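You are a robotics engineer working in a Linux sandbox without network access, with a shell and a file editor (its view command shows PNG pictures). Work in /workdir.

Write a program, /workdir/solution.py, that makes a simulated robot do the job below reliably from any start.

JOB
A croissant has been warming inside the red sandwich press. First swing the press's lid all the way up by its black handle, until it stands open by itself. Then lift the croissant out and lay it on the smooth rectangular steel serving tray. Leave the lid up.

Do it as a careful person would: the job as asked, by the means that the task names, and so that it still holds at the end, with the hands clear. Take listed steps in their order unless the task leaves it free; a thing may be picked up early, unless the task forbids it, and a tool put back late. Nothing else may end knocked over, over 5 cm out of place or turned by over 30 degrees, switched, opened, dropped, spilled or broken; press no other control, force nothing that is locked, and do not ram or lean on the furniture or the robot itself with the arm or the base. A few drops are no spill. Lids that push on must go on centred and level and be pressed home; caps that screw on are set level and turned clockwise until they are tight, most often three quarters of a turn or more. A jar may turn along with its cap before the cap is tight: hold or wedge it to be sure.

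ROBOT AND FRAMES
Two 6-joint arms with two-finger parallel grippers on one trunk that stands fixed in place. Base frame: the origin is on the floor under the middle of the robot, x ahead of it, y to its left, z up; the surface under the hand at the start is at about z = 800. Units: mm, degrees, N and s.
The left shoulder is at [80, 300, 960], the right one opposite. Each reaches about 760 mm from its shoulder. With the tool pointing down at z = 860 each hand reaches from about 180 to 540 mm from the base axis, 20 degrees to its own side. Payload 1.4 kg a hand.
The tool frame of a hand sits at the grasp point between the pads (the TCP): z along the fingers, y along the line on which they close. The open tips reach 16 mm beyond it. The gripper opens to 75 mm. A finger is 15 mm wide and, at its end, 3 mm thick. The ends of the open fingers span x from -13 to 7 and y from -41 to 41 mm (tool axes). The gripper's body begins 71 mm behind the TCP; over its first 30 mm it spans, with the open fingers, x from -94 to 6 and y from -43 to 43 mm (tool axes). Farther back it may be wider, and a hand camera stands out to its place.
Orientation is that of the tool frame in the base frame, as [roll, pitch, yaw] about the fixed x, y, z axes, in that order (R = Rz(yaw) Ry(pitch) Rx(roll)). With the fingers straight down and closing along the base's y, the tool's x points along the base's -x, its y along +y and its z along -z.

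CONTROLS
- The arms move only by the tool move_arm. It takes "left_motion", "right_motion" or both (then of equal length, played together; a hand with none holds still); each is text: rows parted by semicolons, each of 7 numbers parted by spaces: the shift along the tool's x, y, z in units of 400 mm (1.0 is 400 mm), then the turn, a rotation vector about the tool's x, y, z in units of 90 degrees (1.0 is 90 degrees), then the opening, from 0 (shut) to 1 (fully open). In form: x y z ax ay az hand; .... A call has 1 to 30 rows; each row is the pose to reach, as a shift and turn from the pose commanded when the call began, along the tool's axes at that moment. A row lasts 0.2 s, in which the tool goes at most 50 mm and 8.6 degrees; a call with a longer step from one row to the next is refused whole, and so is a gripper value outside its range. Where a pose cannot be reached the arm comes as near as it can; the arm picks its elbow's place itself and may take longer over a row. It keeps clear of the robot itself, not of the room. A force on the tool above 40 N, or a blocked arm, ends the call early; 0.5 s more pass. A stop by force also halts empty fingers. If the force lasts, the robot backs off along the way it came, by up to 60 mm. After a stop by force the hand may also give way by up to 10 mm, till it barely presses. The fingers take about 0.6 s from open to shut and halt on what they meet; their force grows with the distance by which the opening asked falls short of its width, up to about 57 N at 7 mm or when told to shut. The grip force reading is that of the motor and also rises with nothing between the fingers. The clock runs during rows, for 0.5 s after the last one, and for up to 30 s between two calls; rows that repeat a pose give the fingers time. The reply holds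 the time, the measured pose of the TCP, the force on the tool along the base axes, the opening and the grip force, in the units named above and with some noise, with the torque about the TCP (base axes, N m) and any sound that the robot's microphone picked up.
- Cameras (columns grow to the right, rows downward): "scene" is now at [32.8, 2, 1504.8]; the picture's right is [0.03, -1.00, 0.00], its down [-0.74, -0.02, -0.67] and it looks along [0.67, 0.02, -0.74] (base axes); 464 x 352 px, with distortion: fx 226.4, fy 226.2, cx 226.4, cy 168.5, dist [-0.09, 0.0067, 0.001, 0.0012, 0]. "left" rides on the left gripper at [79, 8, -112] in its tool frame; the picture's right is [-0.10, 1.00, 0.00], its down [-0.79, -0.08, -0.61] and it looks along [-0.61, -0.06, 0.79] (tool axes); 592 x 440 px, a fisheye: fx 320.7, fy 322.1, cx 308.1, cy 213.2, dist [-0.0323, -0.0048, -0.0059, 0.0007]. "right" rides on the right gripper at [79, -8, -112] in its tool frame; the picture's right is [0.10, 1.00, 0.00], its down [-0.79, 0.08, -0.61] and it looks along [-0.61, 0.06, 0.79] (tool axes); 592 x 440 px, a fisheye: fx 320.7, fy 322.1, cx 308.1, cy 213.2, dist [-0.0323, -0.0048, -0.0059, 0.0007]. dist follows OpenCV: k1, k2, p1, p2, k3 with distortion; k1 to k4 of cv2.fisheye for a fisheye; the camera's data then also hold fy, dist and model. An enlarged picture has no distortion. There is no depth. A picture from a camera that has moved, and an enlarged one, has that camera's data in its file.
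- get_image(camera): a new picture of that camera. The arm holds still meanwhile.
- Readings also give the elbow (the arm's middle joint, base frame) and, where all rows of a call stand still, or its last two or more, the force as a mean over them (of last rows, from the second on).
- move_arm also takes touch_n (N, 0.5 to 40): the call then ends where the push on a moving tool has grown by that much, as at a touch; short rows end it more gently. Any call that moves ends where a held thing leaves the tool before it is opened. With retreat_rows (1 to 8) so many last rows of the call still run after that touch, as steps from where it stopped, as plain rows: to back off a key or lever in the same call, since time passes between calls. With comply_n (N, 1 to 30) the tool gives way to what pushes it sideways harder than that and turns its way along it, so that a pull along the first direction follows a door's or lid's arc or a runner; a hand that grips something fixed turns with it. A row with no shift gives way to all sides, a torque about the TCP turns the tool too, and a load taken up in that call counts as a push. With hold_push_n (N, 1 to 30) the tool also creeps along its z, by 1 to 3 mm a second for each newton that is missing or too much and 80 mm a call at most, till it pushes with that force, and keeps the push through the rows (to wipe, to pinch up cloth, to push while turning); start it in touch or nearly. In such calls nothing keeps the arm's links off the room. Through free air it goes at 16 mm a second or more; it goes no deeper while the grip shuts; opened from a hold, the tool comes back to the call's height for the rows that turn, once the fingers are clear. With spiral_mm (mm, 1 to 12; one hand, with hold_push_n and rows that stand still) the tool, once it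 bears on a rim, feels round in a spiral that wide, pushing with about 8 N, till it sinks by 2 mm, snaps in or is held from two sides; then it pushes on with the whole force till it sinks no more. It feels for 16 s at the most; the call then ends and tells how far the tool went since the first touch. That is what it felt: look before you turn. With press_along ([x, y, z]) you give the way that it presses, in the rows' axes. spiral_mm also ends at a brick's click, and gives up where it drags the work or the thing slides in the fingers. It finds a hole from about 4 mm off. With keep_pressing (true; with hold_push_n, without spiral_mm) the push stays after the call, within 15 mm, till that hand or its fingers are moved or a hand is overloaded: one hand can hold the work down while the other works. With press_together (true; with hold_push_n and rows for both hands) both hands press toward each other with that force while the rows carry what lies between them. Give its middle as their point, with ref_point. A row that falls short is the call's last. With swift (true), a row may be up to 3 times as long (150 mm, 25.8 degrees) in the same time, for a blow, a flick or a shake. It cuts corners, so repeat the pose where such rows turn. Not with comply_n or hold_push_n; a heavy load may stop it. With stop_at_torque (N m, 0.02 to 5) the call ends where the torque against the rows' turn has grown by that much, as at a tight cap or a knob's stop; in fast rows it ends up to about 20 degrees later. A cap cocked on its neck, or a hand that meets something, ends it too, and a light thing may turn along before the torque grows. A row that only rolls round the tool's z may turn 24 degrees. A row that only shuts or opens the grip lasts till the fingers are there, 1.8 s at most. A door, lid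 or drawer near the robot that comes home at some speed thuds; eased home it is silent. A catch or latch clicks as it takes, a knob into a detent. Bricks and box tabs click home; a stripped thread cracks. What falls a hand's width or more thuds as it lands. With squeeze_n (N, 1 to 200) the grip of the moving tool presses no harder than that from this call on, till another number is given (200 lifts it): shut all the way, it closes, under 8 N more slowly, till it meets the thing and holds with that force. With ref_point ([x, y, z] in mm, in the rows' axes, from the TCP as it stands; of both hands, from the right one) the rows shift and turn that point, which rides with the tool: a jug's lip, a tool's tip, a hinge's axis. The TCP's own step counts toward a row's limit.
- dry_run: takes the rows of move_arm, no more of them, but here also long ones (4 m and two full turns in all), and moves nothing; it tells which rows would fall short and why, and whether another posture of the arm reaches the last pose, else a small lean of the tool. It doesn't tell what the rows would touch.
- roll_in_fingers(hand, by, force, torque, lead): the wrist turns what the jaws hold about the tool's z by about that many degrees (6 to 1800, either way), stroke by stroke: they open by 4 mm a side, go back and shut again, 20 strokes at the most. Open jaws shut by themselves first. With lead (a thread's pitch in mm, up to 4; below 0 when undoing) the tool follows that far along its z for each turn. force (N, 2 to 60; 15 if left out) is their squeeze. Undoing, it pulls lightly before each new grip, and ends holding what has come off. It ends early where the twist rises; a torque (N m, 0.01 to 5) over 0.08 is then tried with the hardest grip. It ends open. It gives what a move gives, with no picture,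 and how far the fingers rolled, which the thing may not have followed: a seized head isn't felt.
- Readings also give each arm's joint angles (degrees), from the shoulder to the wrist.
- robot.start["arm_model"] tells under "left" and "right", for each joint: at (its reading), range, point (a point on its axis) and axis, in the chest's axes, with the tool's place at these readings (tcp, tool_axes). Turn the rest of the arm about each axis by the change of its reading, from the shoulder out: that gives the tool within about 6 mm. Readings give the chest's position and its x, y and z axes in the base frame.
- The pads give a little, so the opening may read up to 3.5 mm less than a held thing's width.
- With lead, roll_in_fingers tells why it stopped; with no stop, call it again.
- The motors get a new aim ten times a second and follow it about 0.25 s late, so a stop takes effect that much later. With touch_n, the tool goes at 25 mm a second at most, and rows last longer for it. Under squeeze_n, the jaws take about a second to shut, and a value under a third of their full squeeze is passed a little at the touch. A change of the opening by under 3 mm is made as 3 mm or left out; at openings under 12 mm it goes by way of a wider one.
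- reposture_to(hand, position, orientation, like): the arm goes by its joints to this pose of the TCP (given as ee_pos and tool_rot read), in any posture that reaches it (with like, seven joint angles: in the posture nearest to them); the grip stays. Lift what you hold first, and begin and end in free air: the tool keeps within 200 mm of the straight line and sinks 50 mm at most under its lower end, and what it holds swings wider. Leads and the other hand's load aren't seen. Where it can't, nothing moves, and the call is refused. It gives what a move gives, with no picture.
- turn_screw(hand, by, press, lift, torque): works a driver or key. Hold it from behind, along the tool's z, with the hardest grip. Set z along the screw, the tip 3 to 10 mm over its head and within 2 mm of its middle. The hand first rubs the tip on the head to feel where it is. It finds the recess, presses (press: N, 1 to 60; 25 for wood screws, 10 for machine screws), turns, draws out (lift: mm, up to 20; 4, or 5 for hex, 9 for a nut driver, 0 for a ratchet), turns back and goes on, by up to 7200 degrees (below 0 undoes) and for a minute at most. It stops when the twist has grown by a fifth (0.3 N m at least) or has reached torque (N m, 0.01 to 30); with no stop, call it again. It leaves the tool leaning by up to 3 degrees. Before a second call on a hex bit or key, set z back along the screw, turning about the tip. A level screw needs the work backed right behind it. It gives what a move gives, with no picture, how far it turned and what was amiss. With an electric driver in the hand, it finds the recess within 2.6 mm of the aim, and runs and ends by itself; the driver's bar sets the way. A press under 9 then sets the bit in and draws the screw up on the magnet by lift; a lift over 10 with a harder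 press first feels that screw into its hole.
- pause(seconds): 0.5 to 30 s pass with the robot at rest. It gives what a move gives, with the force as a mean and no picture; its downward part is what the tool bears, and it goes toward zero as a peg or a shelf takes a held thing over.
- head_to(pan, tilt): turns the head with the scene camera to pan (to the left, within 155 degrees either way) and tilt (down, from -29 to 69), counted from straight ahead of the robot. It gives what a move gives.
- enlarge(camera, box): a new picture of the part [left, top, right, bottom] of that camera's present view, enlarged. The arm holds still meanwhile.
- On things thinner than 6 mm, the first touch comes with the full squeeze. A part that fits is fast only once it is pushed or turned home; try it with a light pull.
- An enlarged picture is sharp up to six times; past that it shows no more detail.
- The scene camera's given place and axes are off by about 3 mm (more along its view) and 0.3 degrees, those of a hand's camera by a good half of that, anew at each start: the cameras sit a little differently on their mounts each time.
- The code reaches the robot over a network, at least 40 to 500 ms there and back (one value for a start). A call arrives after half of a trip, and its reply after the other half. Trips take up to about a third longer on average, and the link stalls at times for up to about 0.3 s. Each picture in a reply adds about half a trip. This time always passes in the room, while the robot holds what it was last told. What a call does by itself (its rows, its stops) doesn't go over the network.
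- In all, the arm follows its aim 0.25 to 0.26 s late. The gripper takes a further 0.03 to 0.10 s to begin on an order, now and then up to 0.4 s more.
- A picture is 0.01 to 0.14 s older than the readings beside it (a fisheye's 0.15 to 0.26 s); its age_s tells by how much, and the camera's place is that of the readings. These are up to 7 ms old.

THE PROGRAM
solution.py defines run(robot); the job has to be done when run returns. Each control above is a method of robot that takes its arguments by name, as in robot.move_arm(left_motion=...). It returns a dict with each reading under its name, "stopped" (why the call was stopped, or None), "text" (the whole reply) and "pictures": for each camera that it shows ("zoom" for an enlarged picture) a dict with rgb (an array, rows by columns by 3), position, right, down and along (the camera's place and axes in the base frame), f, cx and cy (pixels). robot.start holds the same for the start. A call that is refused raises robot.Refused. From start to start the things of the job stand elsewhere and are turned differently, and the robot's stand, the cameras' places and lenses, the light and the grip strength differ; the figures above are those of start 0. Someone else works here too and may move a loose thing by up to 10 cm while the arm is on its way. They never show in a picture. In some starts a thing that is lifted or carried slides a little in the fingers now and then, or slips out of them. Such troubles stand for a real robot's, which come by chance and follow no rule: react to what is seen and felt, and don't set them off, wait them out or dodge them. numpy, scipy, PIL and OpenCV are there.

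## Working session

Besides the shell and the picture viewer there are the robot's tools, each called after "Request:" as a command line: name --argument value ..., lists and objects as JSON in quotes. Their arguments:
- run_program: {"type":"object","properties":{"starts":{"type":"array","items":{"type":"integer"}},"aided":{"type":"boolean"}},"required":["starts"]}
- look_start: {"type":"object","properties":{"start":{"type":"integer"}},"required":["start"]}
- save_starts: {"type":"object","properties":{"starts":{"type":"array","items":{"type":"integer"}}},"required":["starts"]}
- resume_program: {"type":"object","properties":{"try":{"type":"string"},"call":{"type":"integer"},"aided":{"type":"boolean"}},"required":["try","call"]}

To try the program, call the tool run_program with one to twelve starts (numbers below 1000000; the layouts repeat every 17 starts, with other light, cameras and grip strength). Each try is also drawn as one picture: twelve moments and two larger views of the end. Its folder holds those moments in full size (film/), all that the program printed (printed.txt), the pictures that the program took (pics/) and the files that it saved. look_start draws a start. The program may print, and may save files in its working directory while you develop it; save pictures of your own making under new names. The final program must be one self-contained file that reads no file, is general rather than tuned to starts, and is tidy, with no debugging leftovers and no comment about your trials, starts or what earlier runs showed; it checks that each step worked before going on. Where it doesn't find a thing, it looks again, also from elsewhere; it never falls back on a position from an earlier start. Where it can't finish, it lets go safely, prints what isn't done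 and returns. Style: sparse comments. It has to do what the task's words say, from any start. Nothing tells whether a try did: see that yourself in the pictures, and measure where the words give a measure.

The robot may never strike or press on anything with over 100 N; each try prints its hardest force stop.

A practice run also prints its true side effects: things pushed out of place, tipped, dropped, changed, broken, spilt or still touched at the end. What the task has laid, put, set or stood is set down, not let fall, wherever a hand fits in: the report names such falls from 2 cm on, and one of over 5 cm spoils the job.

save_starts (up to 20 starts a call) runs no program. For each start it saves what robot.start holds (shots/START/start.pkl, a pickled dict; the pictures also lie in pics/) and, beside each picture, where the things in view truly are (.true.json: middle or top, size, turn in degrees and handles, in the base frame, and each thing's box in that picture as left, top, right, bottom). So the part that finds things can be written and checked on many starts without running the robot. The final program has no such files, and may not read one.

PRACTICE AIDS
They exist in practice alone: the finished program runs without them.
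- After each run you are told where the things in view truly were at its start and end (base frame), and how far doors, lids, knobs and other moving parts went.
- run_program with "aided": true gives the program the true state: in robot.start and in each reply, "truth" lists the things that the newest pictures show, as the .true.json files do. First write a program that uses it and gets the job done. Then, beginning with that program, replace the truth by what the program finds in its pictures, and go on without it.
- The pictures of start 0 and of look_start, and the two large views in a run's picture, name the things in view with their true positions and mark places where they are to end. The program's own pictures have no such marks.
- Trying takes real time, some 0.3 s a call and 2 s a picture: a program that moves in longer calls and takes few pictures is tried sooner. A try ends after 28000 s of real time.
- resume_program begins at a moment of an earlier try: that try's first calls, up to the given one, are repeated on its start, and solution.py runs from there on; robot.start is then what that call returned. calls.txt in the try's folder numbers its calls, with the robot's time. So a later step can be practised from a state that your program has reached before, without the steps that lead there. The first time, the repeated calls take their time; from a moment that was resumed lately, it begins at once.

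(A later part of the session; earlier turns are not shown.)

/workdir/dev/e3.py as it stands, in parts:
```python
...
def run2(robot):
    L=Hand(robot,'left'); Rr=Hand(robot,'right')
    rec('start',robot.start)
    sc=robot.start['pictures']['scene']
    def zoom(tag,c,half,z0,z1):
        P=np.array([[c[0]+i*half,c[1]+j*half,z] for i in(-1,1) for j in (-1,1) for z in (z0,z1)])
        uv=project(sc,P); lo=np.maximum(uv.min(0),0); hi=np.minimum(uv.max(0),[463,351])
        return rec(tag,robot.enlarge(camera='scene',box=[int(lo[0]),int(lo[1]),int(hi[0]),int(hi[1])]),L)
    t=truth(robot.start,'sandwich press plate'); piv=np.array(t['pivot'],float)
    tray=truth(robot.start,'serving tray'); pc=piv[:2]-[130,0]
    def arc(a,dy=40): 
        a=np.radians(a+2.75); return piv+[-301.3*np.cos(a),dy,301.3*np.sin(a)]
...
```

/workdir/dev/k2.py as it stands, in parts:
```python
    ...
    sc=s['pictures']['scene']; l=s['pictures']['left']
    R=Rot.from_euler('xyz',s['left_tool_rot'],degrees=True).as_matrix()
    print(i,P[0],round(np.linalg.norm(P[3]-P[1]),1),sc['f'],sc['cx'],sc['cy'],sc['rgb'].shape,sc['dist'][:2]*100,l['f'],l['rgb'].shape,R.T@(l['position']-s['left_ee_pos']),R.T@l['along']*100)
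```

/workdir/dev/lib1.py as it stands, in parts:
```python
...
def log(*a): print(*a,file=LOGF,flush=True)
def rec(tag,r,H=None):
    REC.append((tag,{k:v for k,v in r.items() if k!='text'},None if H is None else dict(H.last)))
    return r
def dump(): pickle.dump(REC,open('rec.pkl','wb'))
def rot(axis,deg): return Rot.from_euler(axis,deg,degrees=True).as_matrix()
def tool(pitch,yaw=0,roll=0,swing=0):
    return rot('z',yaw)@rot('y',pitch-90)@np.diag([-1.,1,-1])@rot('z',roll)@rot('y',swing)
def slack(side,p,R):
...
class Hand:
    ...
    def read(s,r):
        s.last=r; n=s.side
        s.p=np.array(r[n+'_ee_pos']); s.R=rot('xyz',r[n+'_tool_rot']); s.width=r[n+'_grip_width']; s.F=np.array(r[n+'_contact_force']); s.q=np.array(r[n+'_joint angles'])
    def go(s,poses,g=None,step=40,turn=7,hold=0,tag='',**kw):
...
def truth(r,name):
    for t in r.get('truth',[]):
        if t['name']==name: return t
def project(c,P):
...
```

```bash
cd /workdir; ls runs/005_start11; cut -c1-200 runs/005_start11/log.txt; cat > dev/rv.py <<'E'
import sys,pickle,cv2,numpy as np
# rv.py out cols W run:tag,tag ...
out=sys.argv[1]; cols=int(sys.argv[2]); W=int(sys.argv[3]); ims=[]
for a in sys.argv[4:]:
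    run,tags=a.split(':'); R=pickle.load(open(f'/workdir/runs/{run}/rec.pkl','rb'))
    for tg in tags.split(','):
        for i,(t,r,h) in enumerate(R):
            if t==tg or tg==str(i):
                im=list(r['pictures'].values())[0]['rgb'][:,:,::-1].copy(); s=W/im.shape[1]
                im=cv2.resize(im,(W,int(im.shape[0]*s)),interpolation=cv2.INTER_AREA if s<1 else cv2.INTER_CUBIC)
                cv2.putText(im,f'{run} {i} {t}',(3,14),0,0.45,(0,255,0),1); ims.append(im)
H=max(i.shape[0] for i in ims)
ims=[np.pad(i,((0,H-i.shape[0]),(0,0),(0,0))) for i in ims]
while len(ims)%cols: ims.append(np.zeros_like(ims[0]))
cv2.imwrite(out,np.vstack([np.hstack(ims[k:k+cols]) for k in range(0,len(ims),cols)]))
E
python3 dev/rv.py dev/a.png 4 450 005_start11:press0,press1,lid0,lid2,h65,h38,h0,hg,s0,t45,tray1,tray2
```

```text
calls.txt
film
film.png
log.txt
pics
printed.txt
rec.pkl
solution.py
r  t 3.4 cmd [ 160. -440.  930.] err [-1.9  2.5 -1.5] rot [0.5 0.6 0.4] F [-0.9  3.5 -1.5] w 74.9 0.2 q [-54. -11. 127.  65.  90.   0.] sl 43  
l  t 5.7 cmd [230. 380. 960.] err [1.  0.7 0.6] rot [ 0.1 -0.1 -0.1] F [ 4.5 -0.2  1.4] w 74.9 0.0 q [-24. -13. 120.  68.  90.  -5.] sl 40  
l  t 11.2 cmd [382. 180. 938.] err [1.  1.4 4.3] rot [-0.1 -0.2 -0.1] F [-1.5  3.   2.9] w 53.0 0.0 q [ 23. -22. 160. -16. 109. 102.] sl 30  
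l  t 14.0 cmd [445.1 178.6 899.7] err [-2.6 -0.9  0.9] rot [-0.3 -0.2 -0.2] F [-4.5  0.9  1.7] w 53.0 0.0 q [ 18.   4. 153. -36. 105.  99.] sl 32  
l  t 18.3 cmd [445.1 178.6 899.7] err [ 3.4 -2.6  9.8] rot [-0.7 -2.1 -0.2] F [-0.1 -0.5  1.1] w 18.7 17.3 q [ 18.   4. 153. -37. 106.  99.] sl 38  
bar in tool [ -4.    8.1 -12.1]
l 10 t 19.6 cmd [448.4 182.2 922.2] err [ 1.2 -5.  -3.4] rot [-0.5 -0.2 -0.9] F [ 3.2 -4.6 -8.1] w 19.1 17.0 q [ 17.  -0. 149. -26. 104.  99.] sl 38  
l 18 t 21.3 cmd [462.4 184.1 973.6] err [ -6.8  -6.9 -26.4] rot [-0.4  3.9 -1.6] F [ 10.3  -3.7 -11.9] w 18.7 16.3 q [ 16.  -4. 142. -13. 103.  99.] sl 39  
l 26 t 23.2 cmd [ 486.6  185.7 1030.7] err [-18.8  -7.1 -49.6] rot [-0.   9.2 -2. ] F [-3.6 -4.9 -9. ] w 18.7 16.0 q [ 16.  -6. 133.   0. 102.  99.] sl 40  
l 34 t 25.2 cmd [ 519.   185.8 1084.7] err [-15.6  -6.2 -37.6] rot [ 0.2  7.3 -1.4] F [-10.2   1.6  -7. ] w 17.6 15.5 q [ 14.  -5. 121.   4. 103.  97.] sl 42  
l 42 t 27.2 cmd [ 544.1  185.  1106.3] err [-16.7  -5.3 -30.7] rot [ 0.2  6.1 -0.8] F [-8.5 -0.5 -3.4] w 17.6 17.3 q [ 13.  -0. 110.  11. 102.  97.] sl 44  
l 50 t 28.7 cmd [ 577.8  184.3 1127.4] err [-18.1  -4.8 -20.1] rot [-0.   5.6 -1.2] F [-11.7  -0.2  -3. ] w 17.6 17.4 q [ 12.   6.  96.  19. 100.  96.] sl 45  
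l 58 t 30.2 cmd [ 614.8  183.4 1140.9] err [-10.9  -3.8   1.2] rot [-0.7  1.4 -0.6] F [-10.3   0.1  -0.7] w 17.9 19.1 q [ 11.  13.  87.  13. 100.  95.] sl 46  
l 66 t 31.7 cmd [ 648.7  182.4 1144.3] err [-9.3 -3.2 17.3] rot [-1.8 -0.8  0.6] F [-9.8  0.2  0.2] w 18.3 22.0 q [ 10.  19.  78.  12. 100.  95.] sl 48  
l 74 t 33.8 cmd [ 689.4  181.8 1149.9] err [-9.1 -3.  34.6] rot [-2.5 -3.7  0.9] F [-8.9 -1.3  0.9] w 19.1 22.8 q [ 10.  27.  70.   3. 100.  93.] sl 51  
l 82 t 35.4 cmd [ 732.   181.5 1152.3] err [-8.8  1.2 46.9] rot [-2.2 -5.6  0.9] F [-12.2   0.    0.6] w 19.1 24.4 q [ 8. 37. 61. -8. 99. 91.] sl 45  
l 90 t 37.0 cmd [ 773.7  179.4 1150.6] err [-10.4   9.7  56.4] rot [-1.6 -7.   1.6] F [ 3.1 -0.4  5.5] w 19.1 23.5 q [  8.  49.  46. -15.  99.  89.] sl 23  
l 94.5 t 38.5 cmd [ 797.6  175.2 1146.9] err [-12.8  20.8  62.8] rot [-1.2 -7.5  3.1] F [-11.5   3.5   2. ] w 19.1 22.4 q [  7.  61.  32. -21.  99.  88.] sl 8  
lid 94.2
l  t 41.2 cmd [ 797.6  175.2 1146.9] err [-12.6  23.7  63.3] rot [-1.1 -7.2  3.7] F [-4.1  0.8 -0.4] w 37.8 0.1 q [  7.  61.  32. -21.  99.  88.] sl 8  ['left hand out of reach, approached as far as t
lid 100.0
l  t 43.5 cmd [ 718.9  176.5 1132.6] err [-1.6 -4.5  8.4] rot [ -2.5 -11.8   3.1] F [ 2.7 -0.4  0.9] w 37.8 0.1 q [ 10.  46.  81. -59. 102.  87.] sl 28  
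l  t 48.6 cmd [260. 340. 980.] err [ 18.3 -37.2 -75.1] rot [-1.4 -7.3  3.5] F [3.8 2.1 2.8] w 74.9 0.0 q [ -7. -30. 146.  35.  75. -30.] sl 49  
{'name': 'wholemeal croissant', 'centre': [569.0, 140.0, 871.0], 'corners': [[540.0, 84.0, 863.0], [595.0, 107.0, 873.0], [595.0, 172.0, 873.0], [541.0, 197.0, 863.0]], 'top_z': 887.0}
lean [  5.  -57.1 -81.9] [99.6  8.7  0. ]
l  t 53.3 cmd [572. 140. 941.] err [ 31.7 -14.8 -23.4] rot [-1.1 -8.8  3.7] F [-12.4   2.2  -2.7] w 74.9 0.0 q [ 13.  50.  52.  50.  59. -65.] sl 8  
l  t 55.4 cmd [540.3 154.8 937.4] err [ 32.6 -19.2 -27. ] rot [-1.1 -8.7  3.8] F [-6.9  1.4 -0.9] w 74.9 0.0 q [ 12.  57.  37.  71.  56. -70.] sl -20  
l  t 57.9 cmd [539.4 159.2 918. ] err [ 38.4 -22.  -18.6] rot [ -1.9 -10.    3.7] F [-9.   0.9  0.3] w 74.9 0.1 q [ 11.  61.  33.  72.  56. -70.] sl -20  
l  t 59.5 cmd [533.6 162.  894.6] err [ 49.  -25.9  -4.6] rot [ -3.1 -12.4   3.1] F [ 4.2 -0.7  5.5] w 74.9 0.0 q [ 11.  63.  31.  72.  56. -71.] sl -20  
l  t 64.2 cmd [533.6 162.  894.6] err [ 55.8 -25.8  -6.1] rot [ -3.6 -13.9   2.8] F [-6.4  0.4  2.3] w 37.1 2.8 q [ 11.  64.  31.  71.  56. -72.] sl -20  
{'name': 'wholemeal croissant', 'centre': [568.0, 139.0, 872.0], 'corners': [[571.0, 88.0, 865.0], [598.0, 168.0, 873.0], [545.0, 198.0, 863.0], [537.0, 84.0, 862.0]], 'top_z': 893.0}
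l  t 66.8 cmd [516.2 165.8 922.1] err [ 39.  -26.1 -32.1] rot [-2.7 -9.6  2.9] F [-1.2  0.9 -0.2] w 29.6 2.4 q [ 12.  56.  43.  70.  56. -70.] sl -25  
{'name': 'wholemeal croissant', 'centre': [538.0, 147.0, 873.0], 'corners': [[543.0, 97.0, 874.0], [555.0, 191.0, 871.0], [514.0, 205.0, 865.0], [506.0, 94.0, 869.0]], 'top_z': 898.0}
place [ 500.1 -143.   836.5] [ 517. -160.  807.]
l  t 70.9 cmd [ 500.1 -143.   933.5] err [ 49.5 -16.4 -31.4] rot [-1.2 -7.6  2. ] F [ 4.5 -3.3  0.6] w 22.2 2.7 q [44. 72. 21. 38. 94. -2.] sl 4  ['left hand out of reach, approached as far as the arm
l  t 72.2 cmd [ 500.1 -143.   881.5] err [ 49.  -13.7   1.9] rot [-2.6 -9.4  2.4] F [-5.5  5.   0.5] w 19.1 3.0 q [44. 74. 20. 38. 94. -2.] sl 10  ['left hand out of reach, approached as far as the ar
l  t 75.7 cmd [ 451.1 -129.2  846.6] err [ 66.7 -23.9   5.9] rot [ -4.7 -12.3   2.8] F [ 5.5 -5.4  1.9] w 18.7 2.5 q [45. 71. 28. 40. 90. -0.] sl 11  
l  t 77.4 cmd [ 433.4 -119.1  828.6] err [ 76.2 -31.9  20.2] rot [ -6.6 -14.    2.9] F [ 6.  -4.   4.3] w 19.1 2.9 q [45. 71. 28. 42. 90. -0.] sl 19  
{'name': 'wholemeal croissant', 'centre': [482.0, -129.0, 818.0], 'corners': [[486.0, -190.0, 817.0], [516.0, -166.0, 819.0], [471.0, -84.0, 817.0], [429.0, -94.0, 809.0]], 'top_z': 841.0}
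l  t 80.1 cmd [ 433.4 -119.1  828.6] err [ 78.8 -32.9  21.5] rot [ -6.9 -14.7   3.1] F [ 3.8 -4.6  1.4] w 74.5 0.4 q [45. 71. 29. 41. 90. -0.] sl 22  ['left hand out of reach, approached as far as the
l  t 82.5 cmd [ 500.1 -143.   886.5] err [41.1 -8.4 -7.6] rot [ -5.7 -12.6   2.4] F [-5.9  5.6 -2. ] w 74.5 0.0 q [44. 60. 52. 17. 95. -2.] sl 9  
l  t 86.6 cmd [260. 340. 980.] err [  11.2  -17.  -114.5] rot [ -6.1 -14.2   2.3] F [-0.7  0.4 -2.4] w 74.5 0.1 q [-20. -31. 158.  22.  62. -41.] sl 38  
{'name': 'wholemeal croissant', 'centre': [515.0, -119.0, 817.0], 'corners': [[544.0, -173.0, 812.0], [560.0, -143.0, 812.0], [505.0, -79.0, 819.0], [452.0, -108.0, 808.0]], 'top_z': 835.0}
```

View /workdir/dev/a.png

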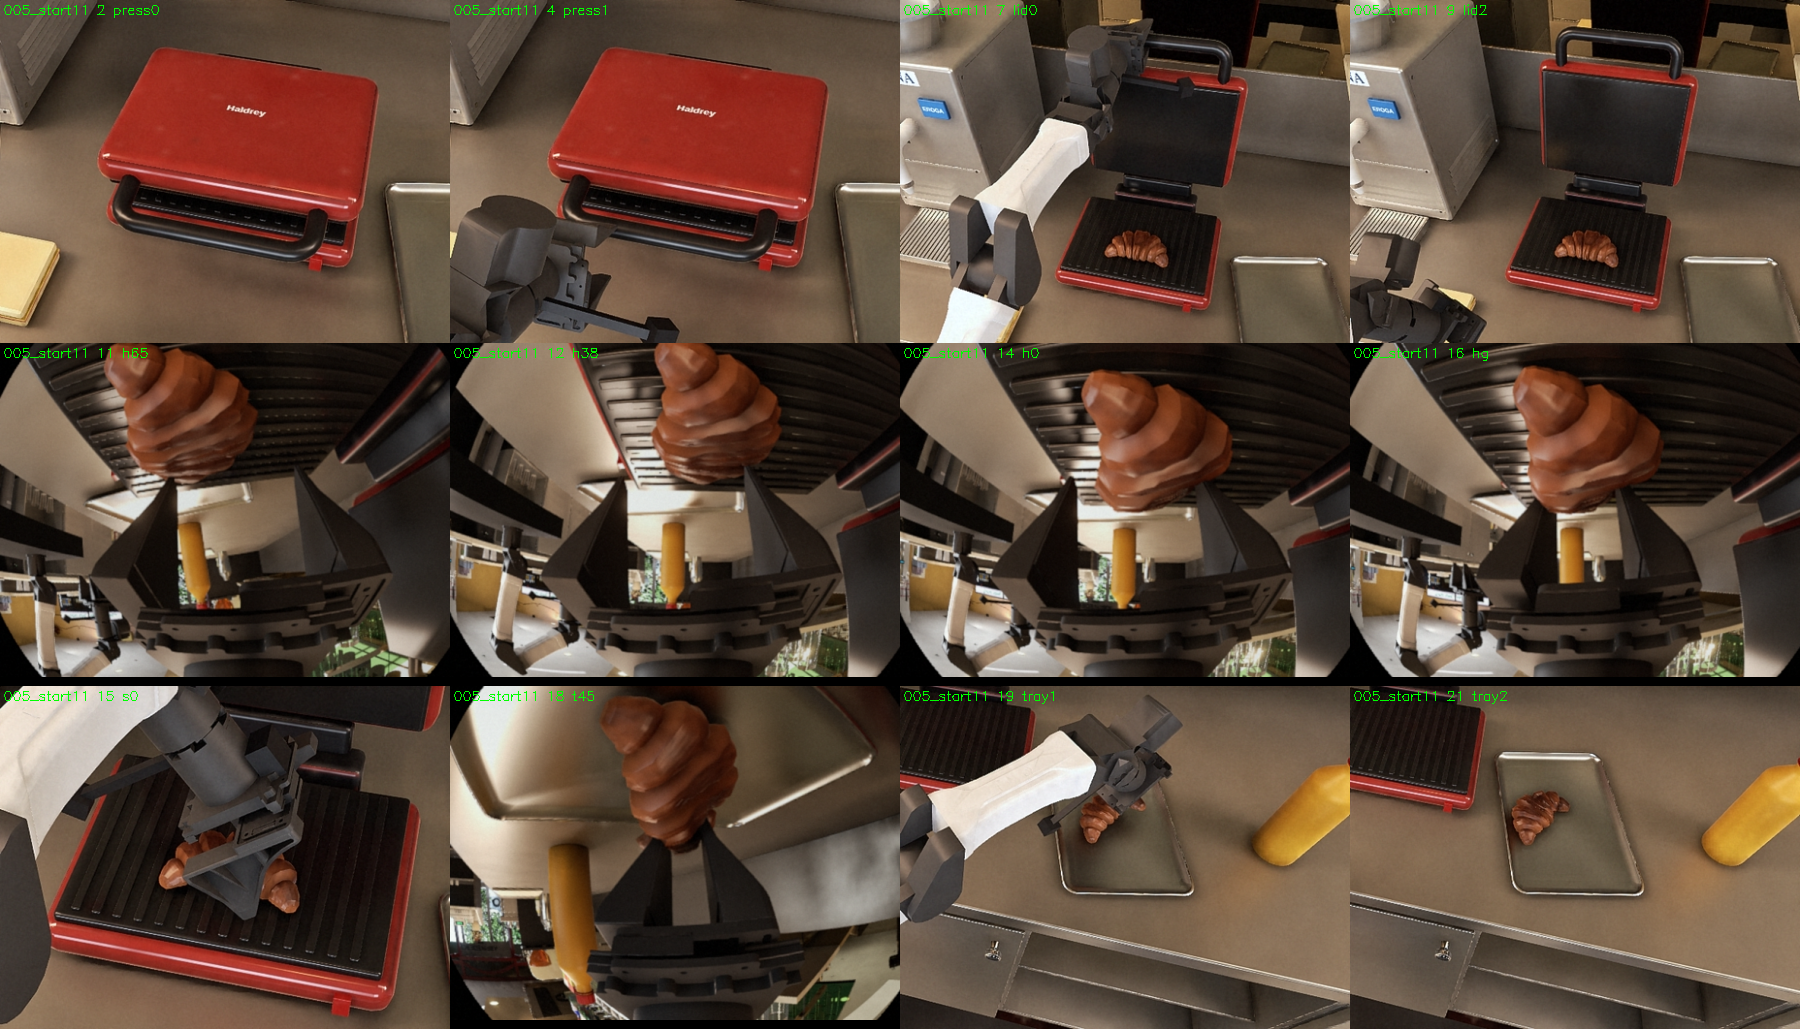

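```bash
cd /workdir; cut -c1-175 runs/005_start0/log.txt | sed -n '4,60p' | grep -v "^{"; grep -h "wholemeal" runs/005_start0/log.txt | cut -c30-75; echo; for s in 3 4; do grep -v lid runs/004_start$s/printed.txt | sed -n '4,10p' | cut -c1-100; done
```

```text
l  t 10.4 cmd [397.8 180.3 901.5] err [-3.5  1.6 -1.2] rot [-0.1  0.2 -0. ] F [-3.8  0.   3.6] w 53.0 0.0 q [ 21.  -7. 163. -33. 108. 101.] sl 17  
l  t 13.6 cmd [397.8 180.3 901.5] err [-0.5  0.4  2. ] rot [-1.7 -0.1  0.9] F [-2.7 -0.6  3.6] w 21.4 16.2 q [ 22.  -7. 162. -34. 109. 103.] sl 26  
bar in tool [  0.6   2.8 -13.8]
l 10 t 14.6 cmd [401.7 179.7 928.8] err [ -2.3   0.5 -10.2] rot [-2.6  2.1  1.9] F [ 5.5 -2.3 -9.6] w 21.6 17.8 q [ 21. -12. 158. -22. 108. 103.] sl 30  
l 18 t 15.9 cmd [415.3 179.6 979.2] err [ -8.6   2.  -27.9] rot [-2.7  5.5  2.3] F [ 4.1 -4.7 -9.3] w 22.2 20.7 q [ 20. -17. 151.  -8. 107. 102.] sl 38  
l 26 t 17.8 cmd [ 438.   178.3 1031.9] err [-18.2   4.1 -45.1] rot [-1.4  9.4  2.1] F [-3.4 -2.4 -5.5] w 23.0 22.8 q [ 18. -18. 141.   3. 106. 100.] sl 43  
l 34 t 19.2 cmd [ 468.6  176.7 1081.1] err [-12.7   5.3 -36. ] rot [-0.9  7.2  2.5] F [-8.6  1.7 -7.6] w 22.4 17.4 q [ 17. -15. 130.   6. 105.  99.] sl 46  
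l 42 t 20.4 cmd [ 491.7  175.7 1105. ] err [-10.7   5.9 -31.4] rot [-0.7  5.8  2.6] F [-9.5  3.  -7.4] w 22.2 16.3 q [ 15. -10. 120.  12. 104.  98.] sl 47  
l 50 t 22.1 cmd [ 523.1  175.3 1128. ] err [ -8.2   6.8 -25.6] rot [-0.9  5.   3.1] F [-7.4  1.  -5.4] w 21.4 19.7 q [ 14.  -3. 107.  18. 102.  98.] sl 47  
l 58 t 23.3 cmd [ 557.6  175.1 1144.8] err [ -6.4   7.8 -19. ] rot [-1.8  4.3  3.6] F [-2.7  0.  -0.6] w 20.6 14.9 q [ 12.   2. 100.  14. 102.  97.] sl 48  
l 66 t 24.7 cmd [ 595.9  175.  1157.3] err [ -3.5   8.6 -11.9] rot [-3.3  3.1  3.7] F [-10.8   0.   -5.4] w 19.5 15.9 q [ 11.   9.  93.   9. 101.  96.] sl 51  
l 74 t 25.9 cmd [ 636.1  175.2 1166.2] err [-2.7  8.8 -5.8] rot [-3.9  1.9  3.7] F [-6.6  0.2 -2.4] w 19.4 14.9 q [ 10.  16.  88.   0. 101.  95.] sl 54  
l 82 t 27.1 cmd [ 678.8  175.6 1172.5] err [-2.1  6.9  0.3] rot [-4.5  1.1  2.8] F [-11.3   2.1  -3.4] w 18.9 20.0 q [ 10.  25.  82. -13. 100.  93.] sl 57  
l 90 t 28.3 cmd [ 720.4  176.5 1173.9] err [-1.2  8.4  4.7] rot [-4.9  0.6  2.4] F [-7.5 -0.1  0.5] w 18.9 19.4 q [  9.  36.  73. -24. 100.  92.] sl 60  
l 98 t 29.5 cmd [ 761.2  175.8 1169.9] err [-1.1  7.5  8.3] rot [-5.   0.3  1.7] F [-11.9   1.3  -1.2] w 18.7 19.4 q [  8.  49.  58. -31.  99.  90.] sl 37  
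lid 97.0
l  t 31.0 cmd [ 761.2  175.8 1169.9] err [-1.8  1.   4.5] rot [-0.7  0.1  0.3] F [-8.9  0.7 -0.8] w 37.8 0.1 q [  8.  49.  58. -31.  96.  87.] sl 37  
lid 100.0
l  t 32.5 cmd [ 683.6  178.3 1150.4] err [ 2.6  0.5 -7.6] rot [-0.2  1.1 -0.2] F [ 8.2 -0.6 -0.6] w 37.8 0.0 q [  9.  33.  92. -48.  97.  86.] sl 57  
l  t 37.3 cmd [260. 340. 980.] err [ 3.4 -1.2  0.5] rot [-0.4 -0.3 -0.2] F [4.4 0.3 3.5] w 74.7 0.0 q [-17. -24. 124.  63.  71. -45.] sl 49  
lean [  5.  -57.1 -81.9] [99.6  8.7  0. ]
l  t 41.0 cmd [522. 140. 941.] err [-0.2  2.8  7.8] rot [-0.2 -1.   0.2] F [0.4 1.2 2.1] w 74.7 0.1 q [ 12.  42.  56.  69.  57. -69.] sl 22  
l  t 42.3 cmd [522.2 137.2 906.2] err [0.2 2.9 7.4] rot [-0.1 -0.7  0.2] F [1.8 0.1 1.3] w 74.7 0.1 q [ 12.  44.  61.  64.  57. -69.] sl 37  
l  t 43.7 cmd [521.8 137.1 883.6] err [1.4 1.7 7.6] rot [-0.2 -0.6  0.1] F [ 3.2 -0.3  2.6] w 74.7 0.2 q [ 13.  44.  65.  59.  57. -69.] sl 46  
l  t 44.7 cmd [520.6 138.3 868.4] err [ 2.1  0.6 10.7] rot [-0.2 -0.5  0.1] F [5.9 0.6 5.3] w 74.7 0.0 q [ 12.  44.  68.  56.  57. -69.] sl 56  
l  t 48.1 cmd [520.6 138.3 868.4] err [-0.7  0.1  9.7] rot [-0.5  0.2  0.5] F [2.8 0.6 3.8] w 46.1 2.8 q [ 12.  44.  68.  56.  56. -68.] sl 59  
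l  t 49.5 cmd [522.7 139.9 906.3] err [-1.4  1.5 -4.7] rot [0.1 0.8 0.3] F [-8.1  0.9 -2.6] w 38.7 2.8 q [ 12.  44.  63.  62.  57. -69.] sl 46  
place [ 476.4 -168.1  826.1] [ 503. -198.  807.]
l  t 52.8 cmd [ 476.4 -168.1  923.1] err [0.6 0.9 3.7] rot [-0.2  0.1 -0.5] F [-9.6 11.6 -3.8] w 35.0 2.5 q [48. 60. 33. 44. 89. -0.] sl 8  
l  t 54.2 cmd [ 476.4 -168.1  871.1] err [-0.8  0.7  3.3] rot [ 0.   0.2 -0.1] F [-0.4  0.   0.4] w 35.0 2.5 q [48. 64. 37. 40. 90.  0.] sl 9  
l  t 56.0 cmd [ 477.2 -168.8  834.8] err [-2.2  1.7  2. ] rot [ 0.2  0.5 -0.2] F [-3.5  3.9  0.1] w 35.0 2.6 q [48. 68. 37. 38. 90.  0.] sl 10  
l  t 57.0 cmd [ 478.6 -169.8  822.1] err [ 1.1 -2.1  8.3] rot [-0.8 -0.4 -0.2] F [-10.2  11.7  -0.5] w 35.0 2.1 q [48. 70. 34. 38. 90.  0.] sl 8  
l  t 58.5 cmd [ 478.6 -169.8  822.1] err [ 2.1 -2.4  8.9] rot [-0.8 -0.5 -0.2] F [-6.2  6.9  0.6] w 75.0 0.1 q [48. 70. 33. 39. 90.  0.] sl 8  
l  t 59.9 cmd [ 476.4 -168.1  876.1] err [ 0.3  0.6 -9.1] rot [0.6 0.5 0. ] F [ 4.3 -4.3 -1.4] w 75.0 0.0 q [48. 66. 35. 41. 90.  0.] sl 9  
l  t 63.7 cmd [260. 340. 980.] err [ 1.2 -0.1 -1.9] rot [ 0.3 -0.   0. ] F [-2.8 -0.5 -3. ] w 75.0 0.1 q [-17. -25. 124.  63.  72. -44.] sl 39  
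', 'centre': [519.0, 140.0, 873.0], 'corners':
', 'centre': [520.0, 141.0, 874.0], 'corners':
', 'centre': [522.0, 143.0, 894.0], 'corners':
', 'centre': [480.0, -169.0, 820.0], 'corners'
', 'centre': [479.0, -169.0, 819.0], 'corners'

 t 9.3 cmd [447.  230.  903.5] err [-3.4  0.1 -2.8] rot [ 1.1  0.6 -0.7] F [-1.8  0.5  2.2] T [0.25,
10 t 11.0 cmd [454.9 229.9 932.3] err [ -9.6   0.4 -21. ] rot [ 2.3  3.6 -1.3] F [ 1.3 -0.4 -6.5] T 
18 t 12.7 cmd [472.3 229.7 987.7] err [-21.5   0.8 -48.8] rot [ 3.5  9.2 -1.7] F [-0.1  0.5 -9.3] T 
26 t 14.5 cmd [ 499.5  229.3 1048.7] err [-38.2   1.8 -81. ] rot [ 4.4 16.6 -2.3] F [-12.7   2.1  -6
34 t 16.3 cmd [ 535.8  228.6 1109.8] err [-16.2   1.2 -51. ] rot [ 4.9  9.6 -1.9] F [-10.5   1.6  -3
42 t 17.5 cmd [ 545.1  229.  1116.9] err [-12.9   1.2 -44. ] rot [ 5.2  7.2 -1.7] F [-5.5  0.4 -8.7]
50 t 18.9 cmd [ 573.9  229.  1138.5] err [-14.3   0.8 -41.7] rot [ 4.8  7.6 -2.4] F [-8.3  1.5 -7.8]
 t 8.8 cmd [447.  230.  903.5] err [-3.4  0.4 -4. ] rot [ 0.6  0.7 -0.2] F [-1.4 -1.4  1.6] T [0.1, 
10 t 10.1 cmd [454.9 229.7 933.3] err [ -9.9   1.  -21.6] rot [ 1.3  3.7 -0.4] F [ 2.6 -1.9 -6.4] T 
18 t 11.6 cmd [472.5 229.1 988.3] err [-22.2   1.5 -50.1] rot [ 2.   9.6 -0.4] F [-0.3 -0.7 -9. ] T 
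26 t 13.2 cmd [ 500.1  228.8 1049.7] err [-36.6   1.7 -76.6] rot [ 2.6 16.1 -0.6] F [-12.8   0.3  -4
34 t 15.4 cmd [ 534.5  228.6 1106.3] err [-18.4   1.8 -52.8] rot [ 3.   9.9 -0.7] F [-6.4  1.3 -4.2]
42 t 16.4 cmd [ 546.9  228.6 1118.2] err [-14.4   1.5 -46.3] rot [ 3.3  8.3 -0.9] F [-10.    2.8  -7
50 t 17.7 cmd [ 575.1  228.8 1140.4] err [-14.7   2.1 -44.4] rot [ 3.3  7.7 -1.3] F [-8.   0.9 -6. ]
```

```bash
cd /workdir; cat > dev/ov.py <<'E'
import sys,pickle,cv2,numpy as np,os
os.chdir('/tmp'); exec(open('/workdir/dev/lib1.py').read()); os.chdir('/workdir')
ims=[]
for a in sys.argv[1:]:
    run,tags=a.split(':'); R=pickle.load(open(f'/workdir/runs/{run}/rec.pkl','rb'))
    for i,(t,r,h) in enumerate(R):
        if t in tags.split(','):
            c=list(r['pictures'].values())[0]; im=cv2.resize(c['rgb'][:,:,::-1],None,fx=3,fy=3,interpolation=cv2.INTER_CUBIC)
            im=(255*(im/255.)**0.6).astype(np.uint8)
            p=np.array(h['left_ee_pos']); Q=rot('xyz',h['left_tool_rot']); w=h['left_grip_width']/2
            P=np.array([[0,0,0],[7,w,16],[-13,w,16],[7,-w,16],[-13,-w,16],[79,8,-112],[-44,0,-166],[6,43,-71],[6,-43,-71],[-94,43,-71],[-94,-43,-71]])@Q.T+p
            uv=(project(c,P)+.5)*3-.5
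            for k,u in enumerate(uv): cv2.circle(im,tuple(int(x) for x in u),4,(0,255,0) if k<5 else (255,255,0),-1)
            x,y=uv[[0,5,6]].mean(0).astype(int); im=np.pad(im,((300,300),(300,300),(0,0)))[y:y+600,x:x+600].copy()
            cv2.putText(im,f'{run} {t}',(3,14),0,0.5,(0,255,0),1); ims.append(im)
while len(ims)%3: ims.append(ims[0]*0)
cv2.imwrite('dev/a.png',np.vstack([np.hstack(ims[k:k+3]) for k in range(0,len(ims),3)]))
E
python3 dev/ov.py 005_start11:lid0,lid1,s0,tray1 005_start0:lid0,s0; python3 - <<'E'
import pickle
R=pickle.load(open('/workdir/runs/005_start11/rec.pkl','rb'))
for t,r,h in R:
    if t in('lid0','lid1'): print({k:v for k,v in h.items() if k not in('truth','pictures','text') and not k.startswith('right')})
E
```

```text
{'stopped': None, 'time': 38.5, 'left_ee_pos': [784.8, 196.0, 1209.7], 'left_tool_rot': [-72.2, -0.5, -87.7], 'left_contact_force': [-11.5, 3.5, 2.0], 'left_wrist_torque': [0.15, 0.32, 0.13], 'left_grip_width': 19.1, 'left_grasp_force': 22.4, 'left_joint angles': [6.8, 60.9, 0.0, 32.2, -21.1, 98.7, 87.7], 'left_elbow': [309.0, 270.1, 1089.0], "left joints allow a turn about the tool's z of": [60.0, -30.0], 'chest position': [-0.1, 0.1, 960.0], 'chest axes': [[1.0, 0.0, 0.0001], [0.0, 1.0, 0.0], [-0.0001, 0.0, 1.0]], 'head pan, tilt': [12.9, 49.2]}
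{'stopped': None, 'time': 41.2, 'left_ee_pos': [785.0, 198.9, 1210.2], 'left_tool_rot': [-72.5, -0.4, -87.1], 'left_contact_force': [-4.1, 0.8, -0.4], 'left_mean force': [-4.6, 0.81, -1.09], 'left_wrist_torque': [-0.02, 0.04, 0.0], 'left_grip_width': 37.8, 'left_grasp_force': 0.1, 'left_joint angles': [6.6, 60.7, 0.0, 32.2, -20.6, 99.1, 87.5], 'left_elbow': [308.1, 271.0, 1088.8], 'left hand out of reach, approached as far as the arm can': 'row 1 (row 1: the arm is stretched; short by 0.0 mm and 9.0 degrees)', "left joints allow a turn about the tool's z of": [60.0, -30.0], 'chest position': [-0.0, 0.1, 960.0], 'chest axes': [[1.0, 0.0, 0.0], [0.0, 1.0, 0.0], [0.0, 0.0, 1.0]], 'head pan, tilt': [12.9, 49.2]}
```

View /workdir/dev/a.png

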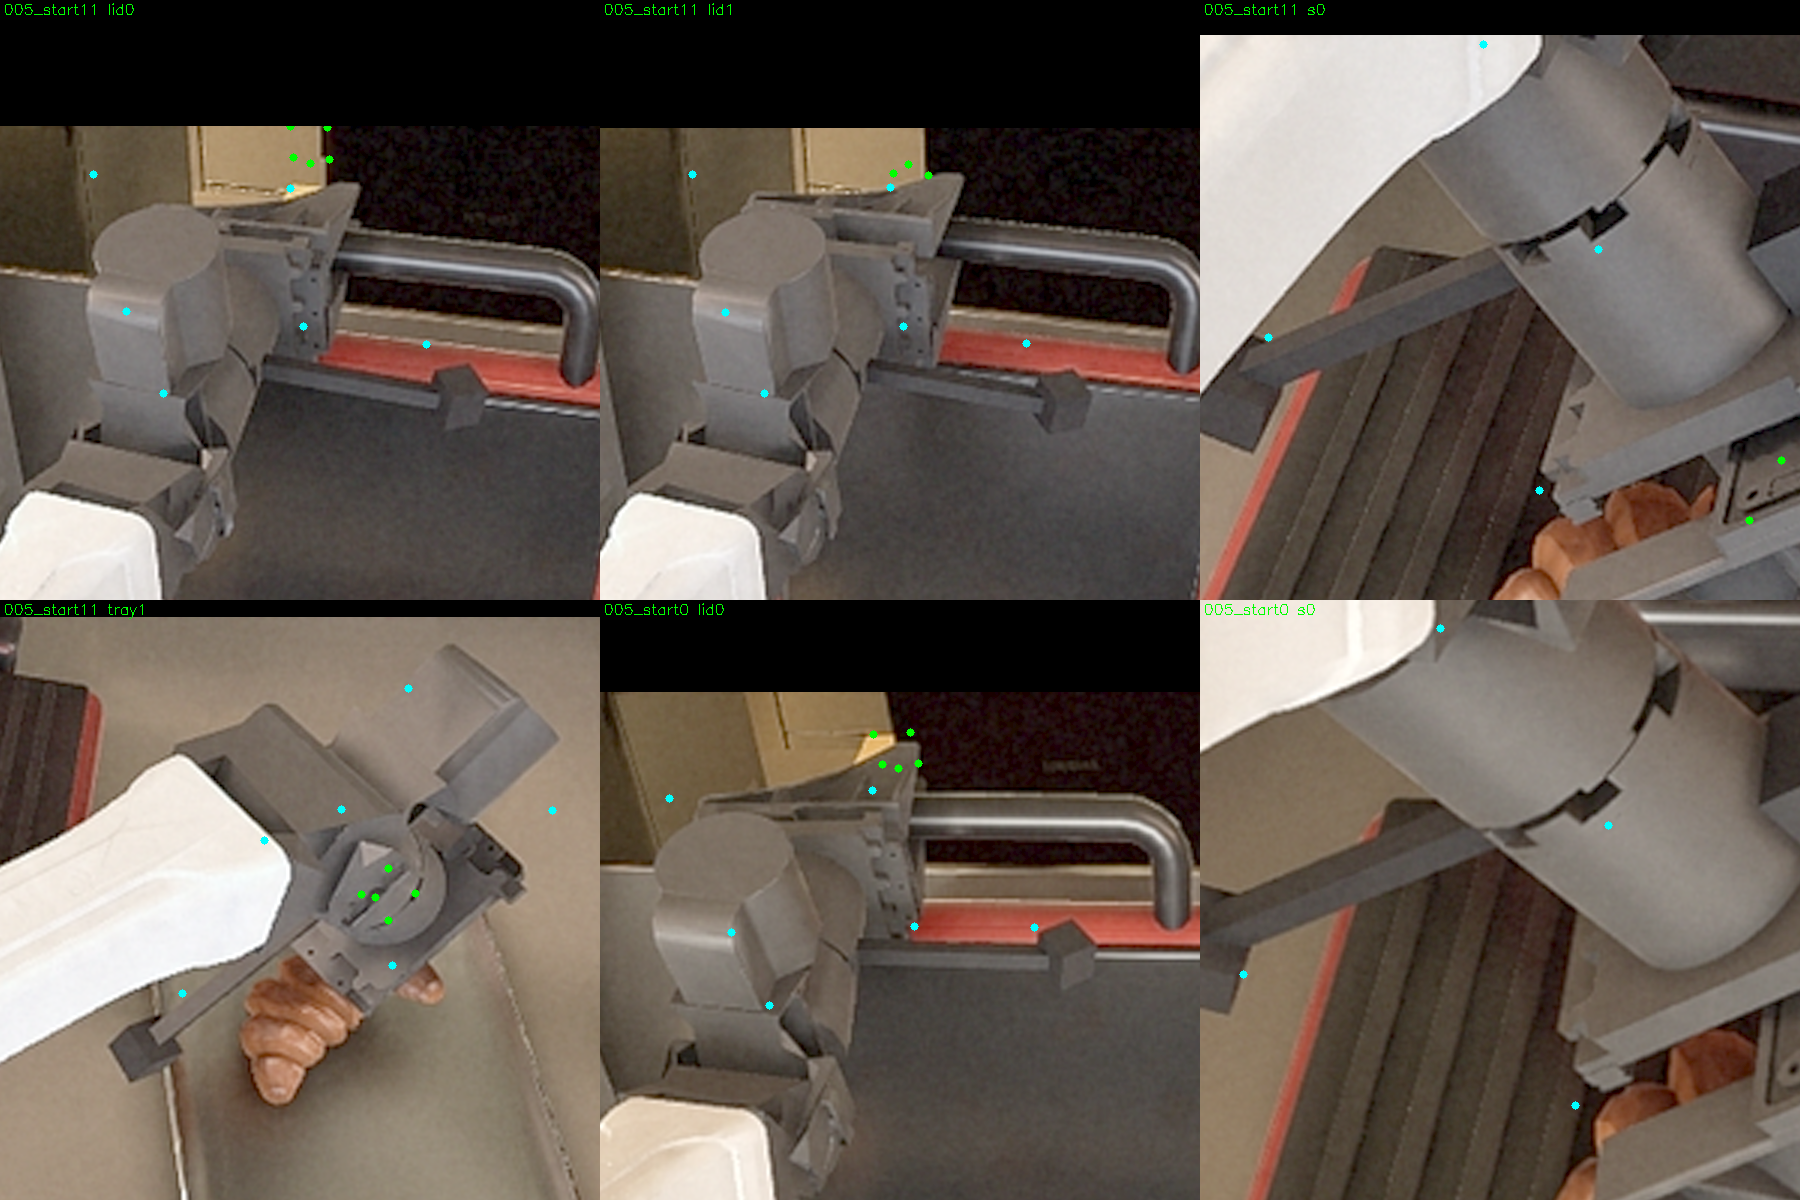

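```bash
cd /workdir; cat > dev/e4.py <<'E'
def run(robot):
    try: run2(robot)
    finally: dump()
def run2(robot):
    L=Hand(robot,'left'); Rr=Hand(robot,'right')
    rec('start',robot.start)
    sc=robot.start['pictures']['scene']
    def zoom(tag,c,half,z0,z1):
        P=np.array([[c[0]+i*half,c[1]+j*half,z] for i in(-1,1) for j in (-1,1) for z in (z0,z1)])
        uv=project(sc,P); lo=np.maximum(uv.min(0),0); hi=np.minimum(uv.max(0),[463,351])
        return rec(tag,robot.enlarge(camera='scene',box=[int(lo[0]),int(lo[1]),int(hi[0]),int(hi[1])]),L)
    t=truth(robot.start,'sandwich press plate'); piv=np.array(t['pivot'],float)
    tray=truth(robot.start,'serving tray'); pc=piv[:2]-[130,0]
    def arc(a,dy=40): 
        a=np.radians(a+2.75); return piv+[-301.3*np.cos(a),dy,301.3*np.sin(a)]
    for R,p0 in ((tool(-10,0,-90),np.array([700,180,1170.])),(tool(60,-45,0),np.array([400,-40,830.]))):
      for want in (12,8,5,3,1,-2):
        p=p0.copy(); u=np.r_[p[:2]-[60,300],0]; u/=np.linalg.norm(u)
        while slack('left',p,R)>want: p+=u*.5
        t=' '.join('%.5f'%x for x in [*(L.cR.T@(p-L.cp)/400),*(Rot.from_matrix(L.cR.T@R).as_rotvec(degrees=True)/90),1])
        log(want,p,robot.dry_run(left_motion=t)['text'][:170])
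    Rr.go([([230,-300,930],tool(90)),([160,-440,930],tool(90,-55))])
    L.go([(L.cp+[-20,0,50],L.cR),([230,380,960],tool(85,20))])
    rec('scene0',robot.get_image(camera='scene'),L)
    zoom('press0',pc,190,800,920); zoom('tray0',[450,-170],300,800,815)
    R=tool(30,0,-90); h=arc(4.3)
    L.go([(h-60*R[:,2]+[0,0,90],R)],g=1)
    rec('barA',robot.get_image(camera='left'),L)
    L.go([(h-70*R[:,2]+[0,0,30],R)])
    rec('barB',robot.get_image(camera='left'),L)
    L.go([(h-70*R[:,2],R)])
    rec('barC',robot.get_image(camera='left'),L)
    L.go([(h-45*R[:,2]+[0,0,5],R)])
    rec('barD',robot.get_image(camera='left'),L)
    zoom('press1',pc,190,800,920)
E
cat dev/lib1.py dev/e4.py > solution.py
```

```text
(no output)
```

Request:
run_program --starts '[8,10,16,12]' --aided true

```text
start 8: the program ran to its end; ended at 11 s after 26 calls; force stops 0; side effects: none; picture: runs/006_start8/film.png
truly, at the start (base frame, mm): sandwich press plate middle [545.0, 190.0, 903.0], turned to 4.3 degrees (shut 0.0, open 100.0); wholemeal croissant middle [517.0, 190.0, 869.0]; serving tray middle [557.0, -123.0, 807.0], turned 177.0 degrees; ham and cheese sandwich middle [340.0, 430.0, 815.0]; syrup bottle middle [470.0, -370.0, 920.0], turned -180.0 degrees; sandwich press switch middle [429.0, 80.0, 828.0], turned to -7.0 degrees (shut -7.0, open 7.0); sandwich press middle [566.0, 190.0, 834.0], turned -90.0 degrees; cream key middle [565.0, 565.0, 1085.0], slid to -0.0 (shut 0.0, open 4.0)
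truly, at the end (base frame, mm): sandwich press plate middle [545.0, 190.0, 903.0], turned to 4.3 degrees (shut 0.0, open 100.0); serving tray middle [557.0, -123.0, 807.0], turned 177.0 degrees; sandwich press switch middle [429.0, 80.0, 828.0], turned to -7.0 degrees (shut -7.0, open 7.0); ham and cheese sandwich middle [340.0, 430.0, 815.0]; sandwich press middle [566.0, 190.0, 834.0], turned -90.0 degrees; syrup bottle middle [470.0, -370.0, 920.0], turned -180.0 degrees; cream key middle [565.0, 565.0, 1085.0], slid to -0.0 (shut 0.0, open 4.0)
truly, parts that move: sandwich press plate turns from 0 (shut) to 100 (open) degrees: 4.3 at the start, 4.3 to 4.3 on the way, 4.3 at the end; sandwich press switch turns from -7 (shut) to 7 (open) degrees: -7 at the start, -7 to -7 on the way, -7 at the end; cream key slides from 0 (shut) to 4 (open) mm: -0 at the start, -0 to -0 on the way, -0 at the end

start 10: the program ran to its end; ended at 11 s after 26 calls; force stops 0; side effects: none; picture: runs/006_start10/film.png
truly, at the start (base frame, mm): sandwich press plate middle [545.0, 190.0, 903.0], turned to 4.3 degrees (shut 0.0, open 100.0); wholemeal croissant middle [517.0, 190.0, 869.0]; serving tray middle [539.0, -169.0, 807.0], turned -68.0 degrees; ham and cheese sandwich middle [340.0, 430.0, 815.0]; syrup bottle middle [470.0, -370.0, 920.0], turned -180.0 degrees; sandwich press switch middle [429.0, 80.0, 828.0], turned to -7.0 degrees (shut -7.0, open 7.0); sandwich press middle [566.0, 190.0, 834.0], turned -90.0 degrees; cream key middle [565.0, 565.0, 1085.0], slid to -0.0 (shut 0.0, open 4.0)
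truly, at the end (base frame, mm): sandwich press plate middle [545.0, 190.0, 903.0], turned to 4.3 degrees (shut 0.0, open 100.0); serving tray middle [539.0, -169.0, 807.0], turned -68.0 degrees; sandwich press switch middle [429.0, 80.0, 828.0], turned to -7.0 degrees (shut -7.0, open 7.0); ham and cheese sandwich middle [340.0, 430.0, 815.0]; sandwich press middle [566.0, 190.0, 834.0], turned -90.0 degrees; syrup bottle middle [470.0, -370.0, 920.0], turned -180.0 degrees; cream key middle [565.0, 565.0, 1085.0], slid to -0.0 (shut 0.0, open 4.0)
truly, parts that move: sandwich press plate turns from 0 (shut) to 100 (open) degrees: 4.3 at the start, 4.3 to 4.3 on the way, 4.3 at the end; sandwich press switch turns from -7 (shut) to 7 (open) degrees: -7 at the start, -7 to -7 on the way, -7 at the end; cream key slides from 0 (shut) to 4 (open) mm: -0 at the start, -0 to -0 on the way, -0 at the end

start 16: the program ran to its end; ended at 18 s after 26 calls; force stops 0; side effects: none; picture: runs/006_start16/film.png
truly, at the start (base frame, mm): sandwich press plate middle [545.0, 140.0, 903.0], turned to 4.3 degrees (shut 0.0, open 100.0); serving tray middle [389.0, -146.0, 807.0], turned -97.0 degrees; ham and cheese sandwich middle [340.0, 380.0, 815.0]; syrup bottle middle [470.0, -420.0, 920.0], turned -180.0 degrees; sandwich press switch middle [429.0, 30.0, 828.0], turned to -7.0 degrees (shut -7.0, open 7.0); sandwich press middle [566.0, 140.0, 834.0], turned -90.0 degrees; cream key middle [565.0, 515.0, 1085.0], slid to -0.0 (shut 0.0, open 4.0); power switch of the cream whipper middle [559.0, 645.0, 1000.0], turned to 90.0 degrees (shut 0.0, open 90.0); highball middle [742.0, -320.0, 1145.0], turned -105.0 degrees
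truly, at the end (base frame, mm): sandwich press plate middle [545.0, 140.0, 903.0], turned to 4.3 degrees (shut 0.0, open 100.0); serving tray middle [389.0, -146.0, 807.0], turned -97.0 degrees; sandwich press switch middle [429.0, 30.0, 828.0], turned to -7.0 degrees (shut -7.0, open 7.0); ham and cheese sandwich middle [340.0, 380.0, 815.0]; sandwich press middle [566.0, 140.0, 834.0], turned -90.0 degrees; syrup bottle middle [470.0, -420.0, 920.0], turned -180.0 degrees; cream key middle [565.0, 515.0, 1085.0], slid to -0.0 (shut 0.0, open 4.0)
truly, parts that move: sandwich press plate turns from 0 (shut) to 100 (open) degrees: 4.3 at the start, 4.3 to 4.3 on the way, 4.3 at the end; sandwich press switch turns from -7 (shut) to 7 (open) degrees: -7 at the start, -7 to -7 on the way, -7 at the end; cream key slides from 0 (shut) to 4 (open) mm: -0 at the start, -0 to -0 on the way, -0 at the end; power switch of the cream whipper turns from 0 (shut) to 90 (open) degrees: 90 at the start, 90 to 90 on the way, 90 at the end

start 12: the program crashed; ended at 3 s after 13 calls; force stops 0; side effects: none; picture: runs/006_start12/film.png
truly, at the start (base frame, mm): sandwich press plate middle [545.0, 190.0, 903.0], turned to 4.3 degrees (shut 0.0, open 100.0); wholemeal croissant middle [517.0, 190.0, 869.0]; serving tray middle [358.0, -129.0, 807.0], turned -7.0 degrees; ham and cheese sandwich middle [340.0, 430.0, 815.0]; syrup bottle middle [470.0, -370.0, 920.0], turned -180.0 degrees; sandwich press switch middle [429.0, 80.0, 828.0], turned to -7.0 degrees (shut -7.0, open 7.0); sandwich press middle [566.0, 190.0, 834.0], turned -90.0 degrees; cream key middle [565.0, 565.0, 1085.0], slid to -0.0 (shut 0.0, open 4.0)
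truly, at the end (base frame, mm): sandwich press plate middle [545.0, 190.0, 903.0], turned to 4.3 degrees (shut 0.0, open 100.0); wholemeal croissant middle [517.0, 190.0, 869.0]; serving tray middle [358.0, -129.0, 807.0], turned -7.0 degrees; ham and cheese sandwich middle [340.0, 430.0, 815.0]; syrup bottle middle [470.0, -370.0, 920.0], turned -180.0 degrees; sandwich press switch middle [429.0, 80.0, 828.0], turned to -7.0 degrees (shut -7.0, open 7.0); sandwich press middle [566.0, 190.0, 834.0], turned -90.0 degrees; cream key middle [565.0, 565.0, 1085.0], slid to -0.0 (shut 0.0, open 4.0)
truly, parts that move: sandwich press plate turns from 0 (shut) to 100 (open) degrees: 4.3 at the start, 4.3 to 4.3 on the way, 4.3 at the end; sandwich press switch turns from -7 (shut) to 7 (open) degrees: -7 at the start, -7 to -7 on the way, -7 at the end; cream key slides from 0 (shut) to 4 (open) mm: -0 at the start, -0 to -0 on the way, -0 at the end
Traceback (most recent call last):
  File "solution.py", line 71, in run
    try: run2(robot)
         ~~~~^^^^^^^
  File "solution.py", line 91, in run2
    Rr.go([([230,-300,930],tool(90)),([160,-440,930],tool(90,-55))])
    ~~~~~^^^^^^^^^^^^^^^^^^^^^^^^^^^^^^^^^^^^^^^^^^^^^^^^^^^^^^^^^^^
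  File "solution.py", line 48, in go
    r=s.robot.move_arm(**{s.side+'_motion':t},**kw); s.read(r)
Refused: 1.00133 is not a number from 0 to 1
```

```bash
cd /workdir; head -12 runs/006_start8/log.txt | cut -c1-190; python3 dev/rv.py dev/a.png 4 450 006_start8:barA,barB,barC,barD 006_start10:barA,barB,barC,barD 006_start16:barA,barB,barC,barD
```

```text
12 [ 785.   164.1 1170. ] every row is in reach
8 [ 788.9  163.3 1170. ] every row is in reach
5 [ 791.9  162.8 1170. ] every row is in reach
3 [ 794.4  162.3 1170. ] every row is in reach
1 [ 796.3  161.9 1170. ] every row is in reach
-2 [ 799.3  161.4 1170. ] every row is in reach
12 [ 481.7 -121.7  830. ] every row is in reach
8 [ 484.9 -124.9  830. ] every row is in reach
5 [ 487. -127.  830.] every row is in reach
3 [ 488.4 -128.4  830. ] every row is in reach
1 [ 489.8 -129.8  830. ] every row is in reach
-2 [ 491.9 -131.9  830. ] every row is in reach
```

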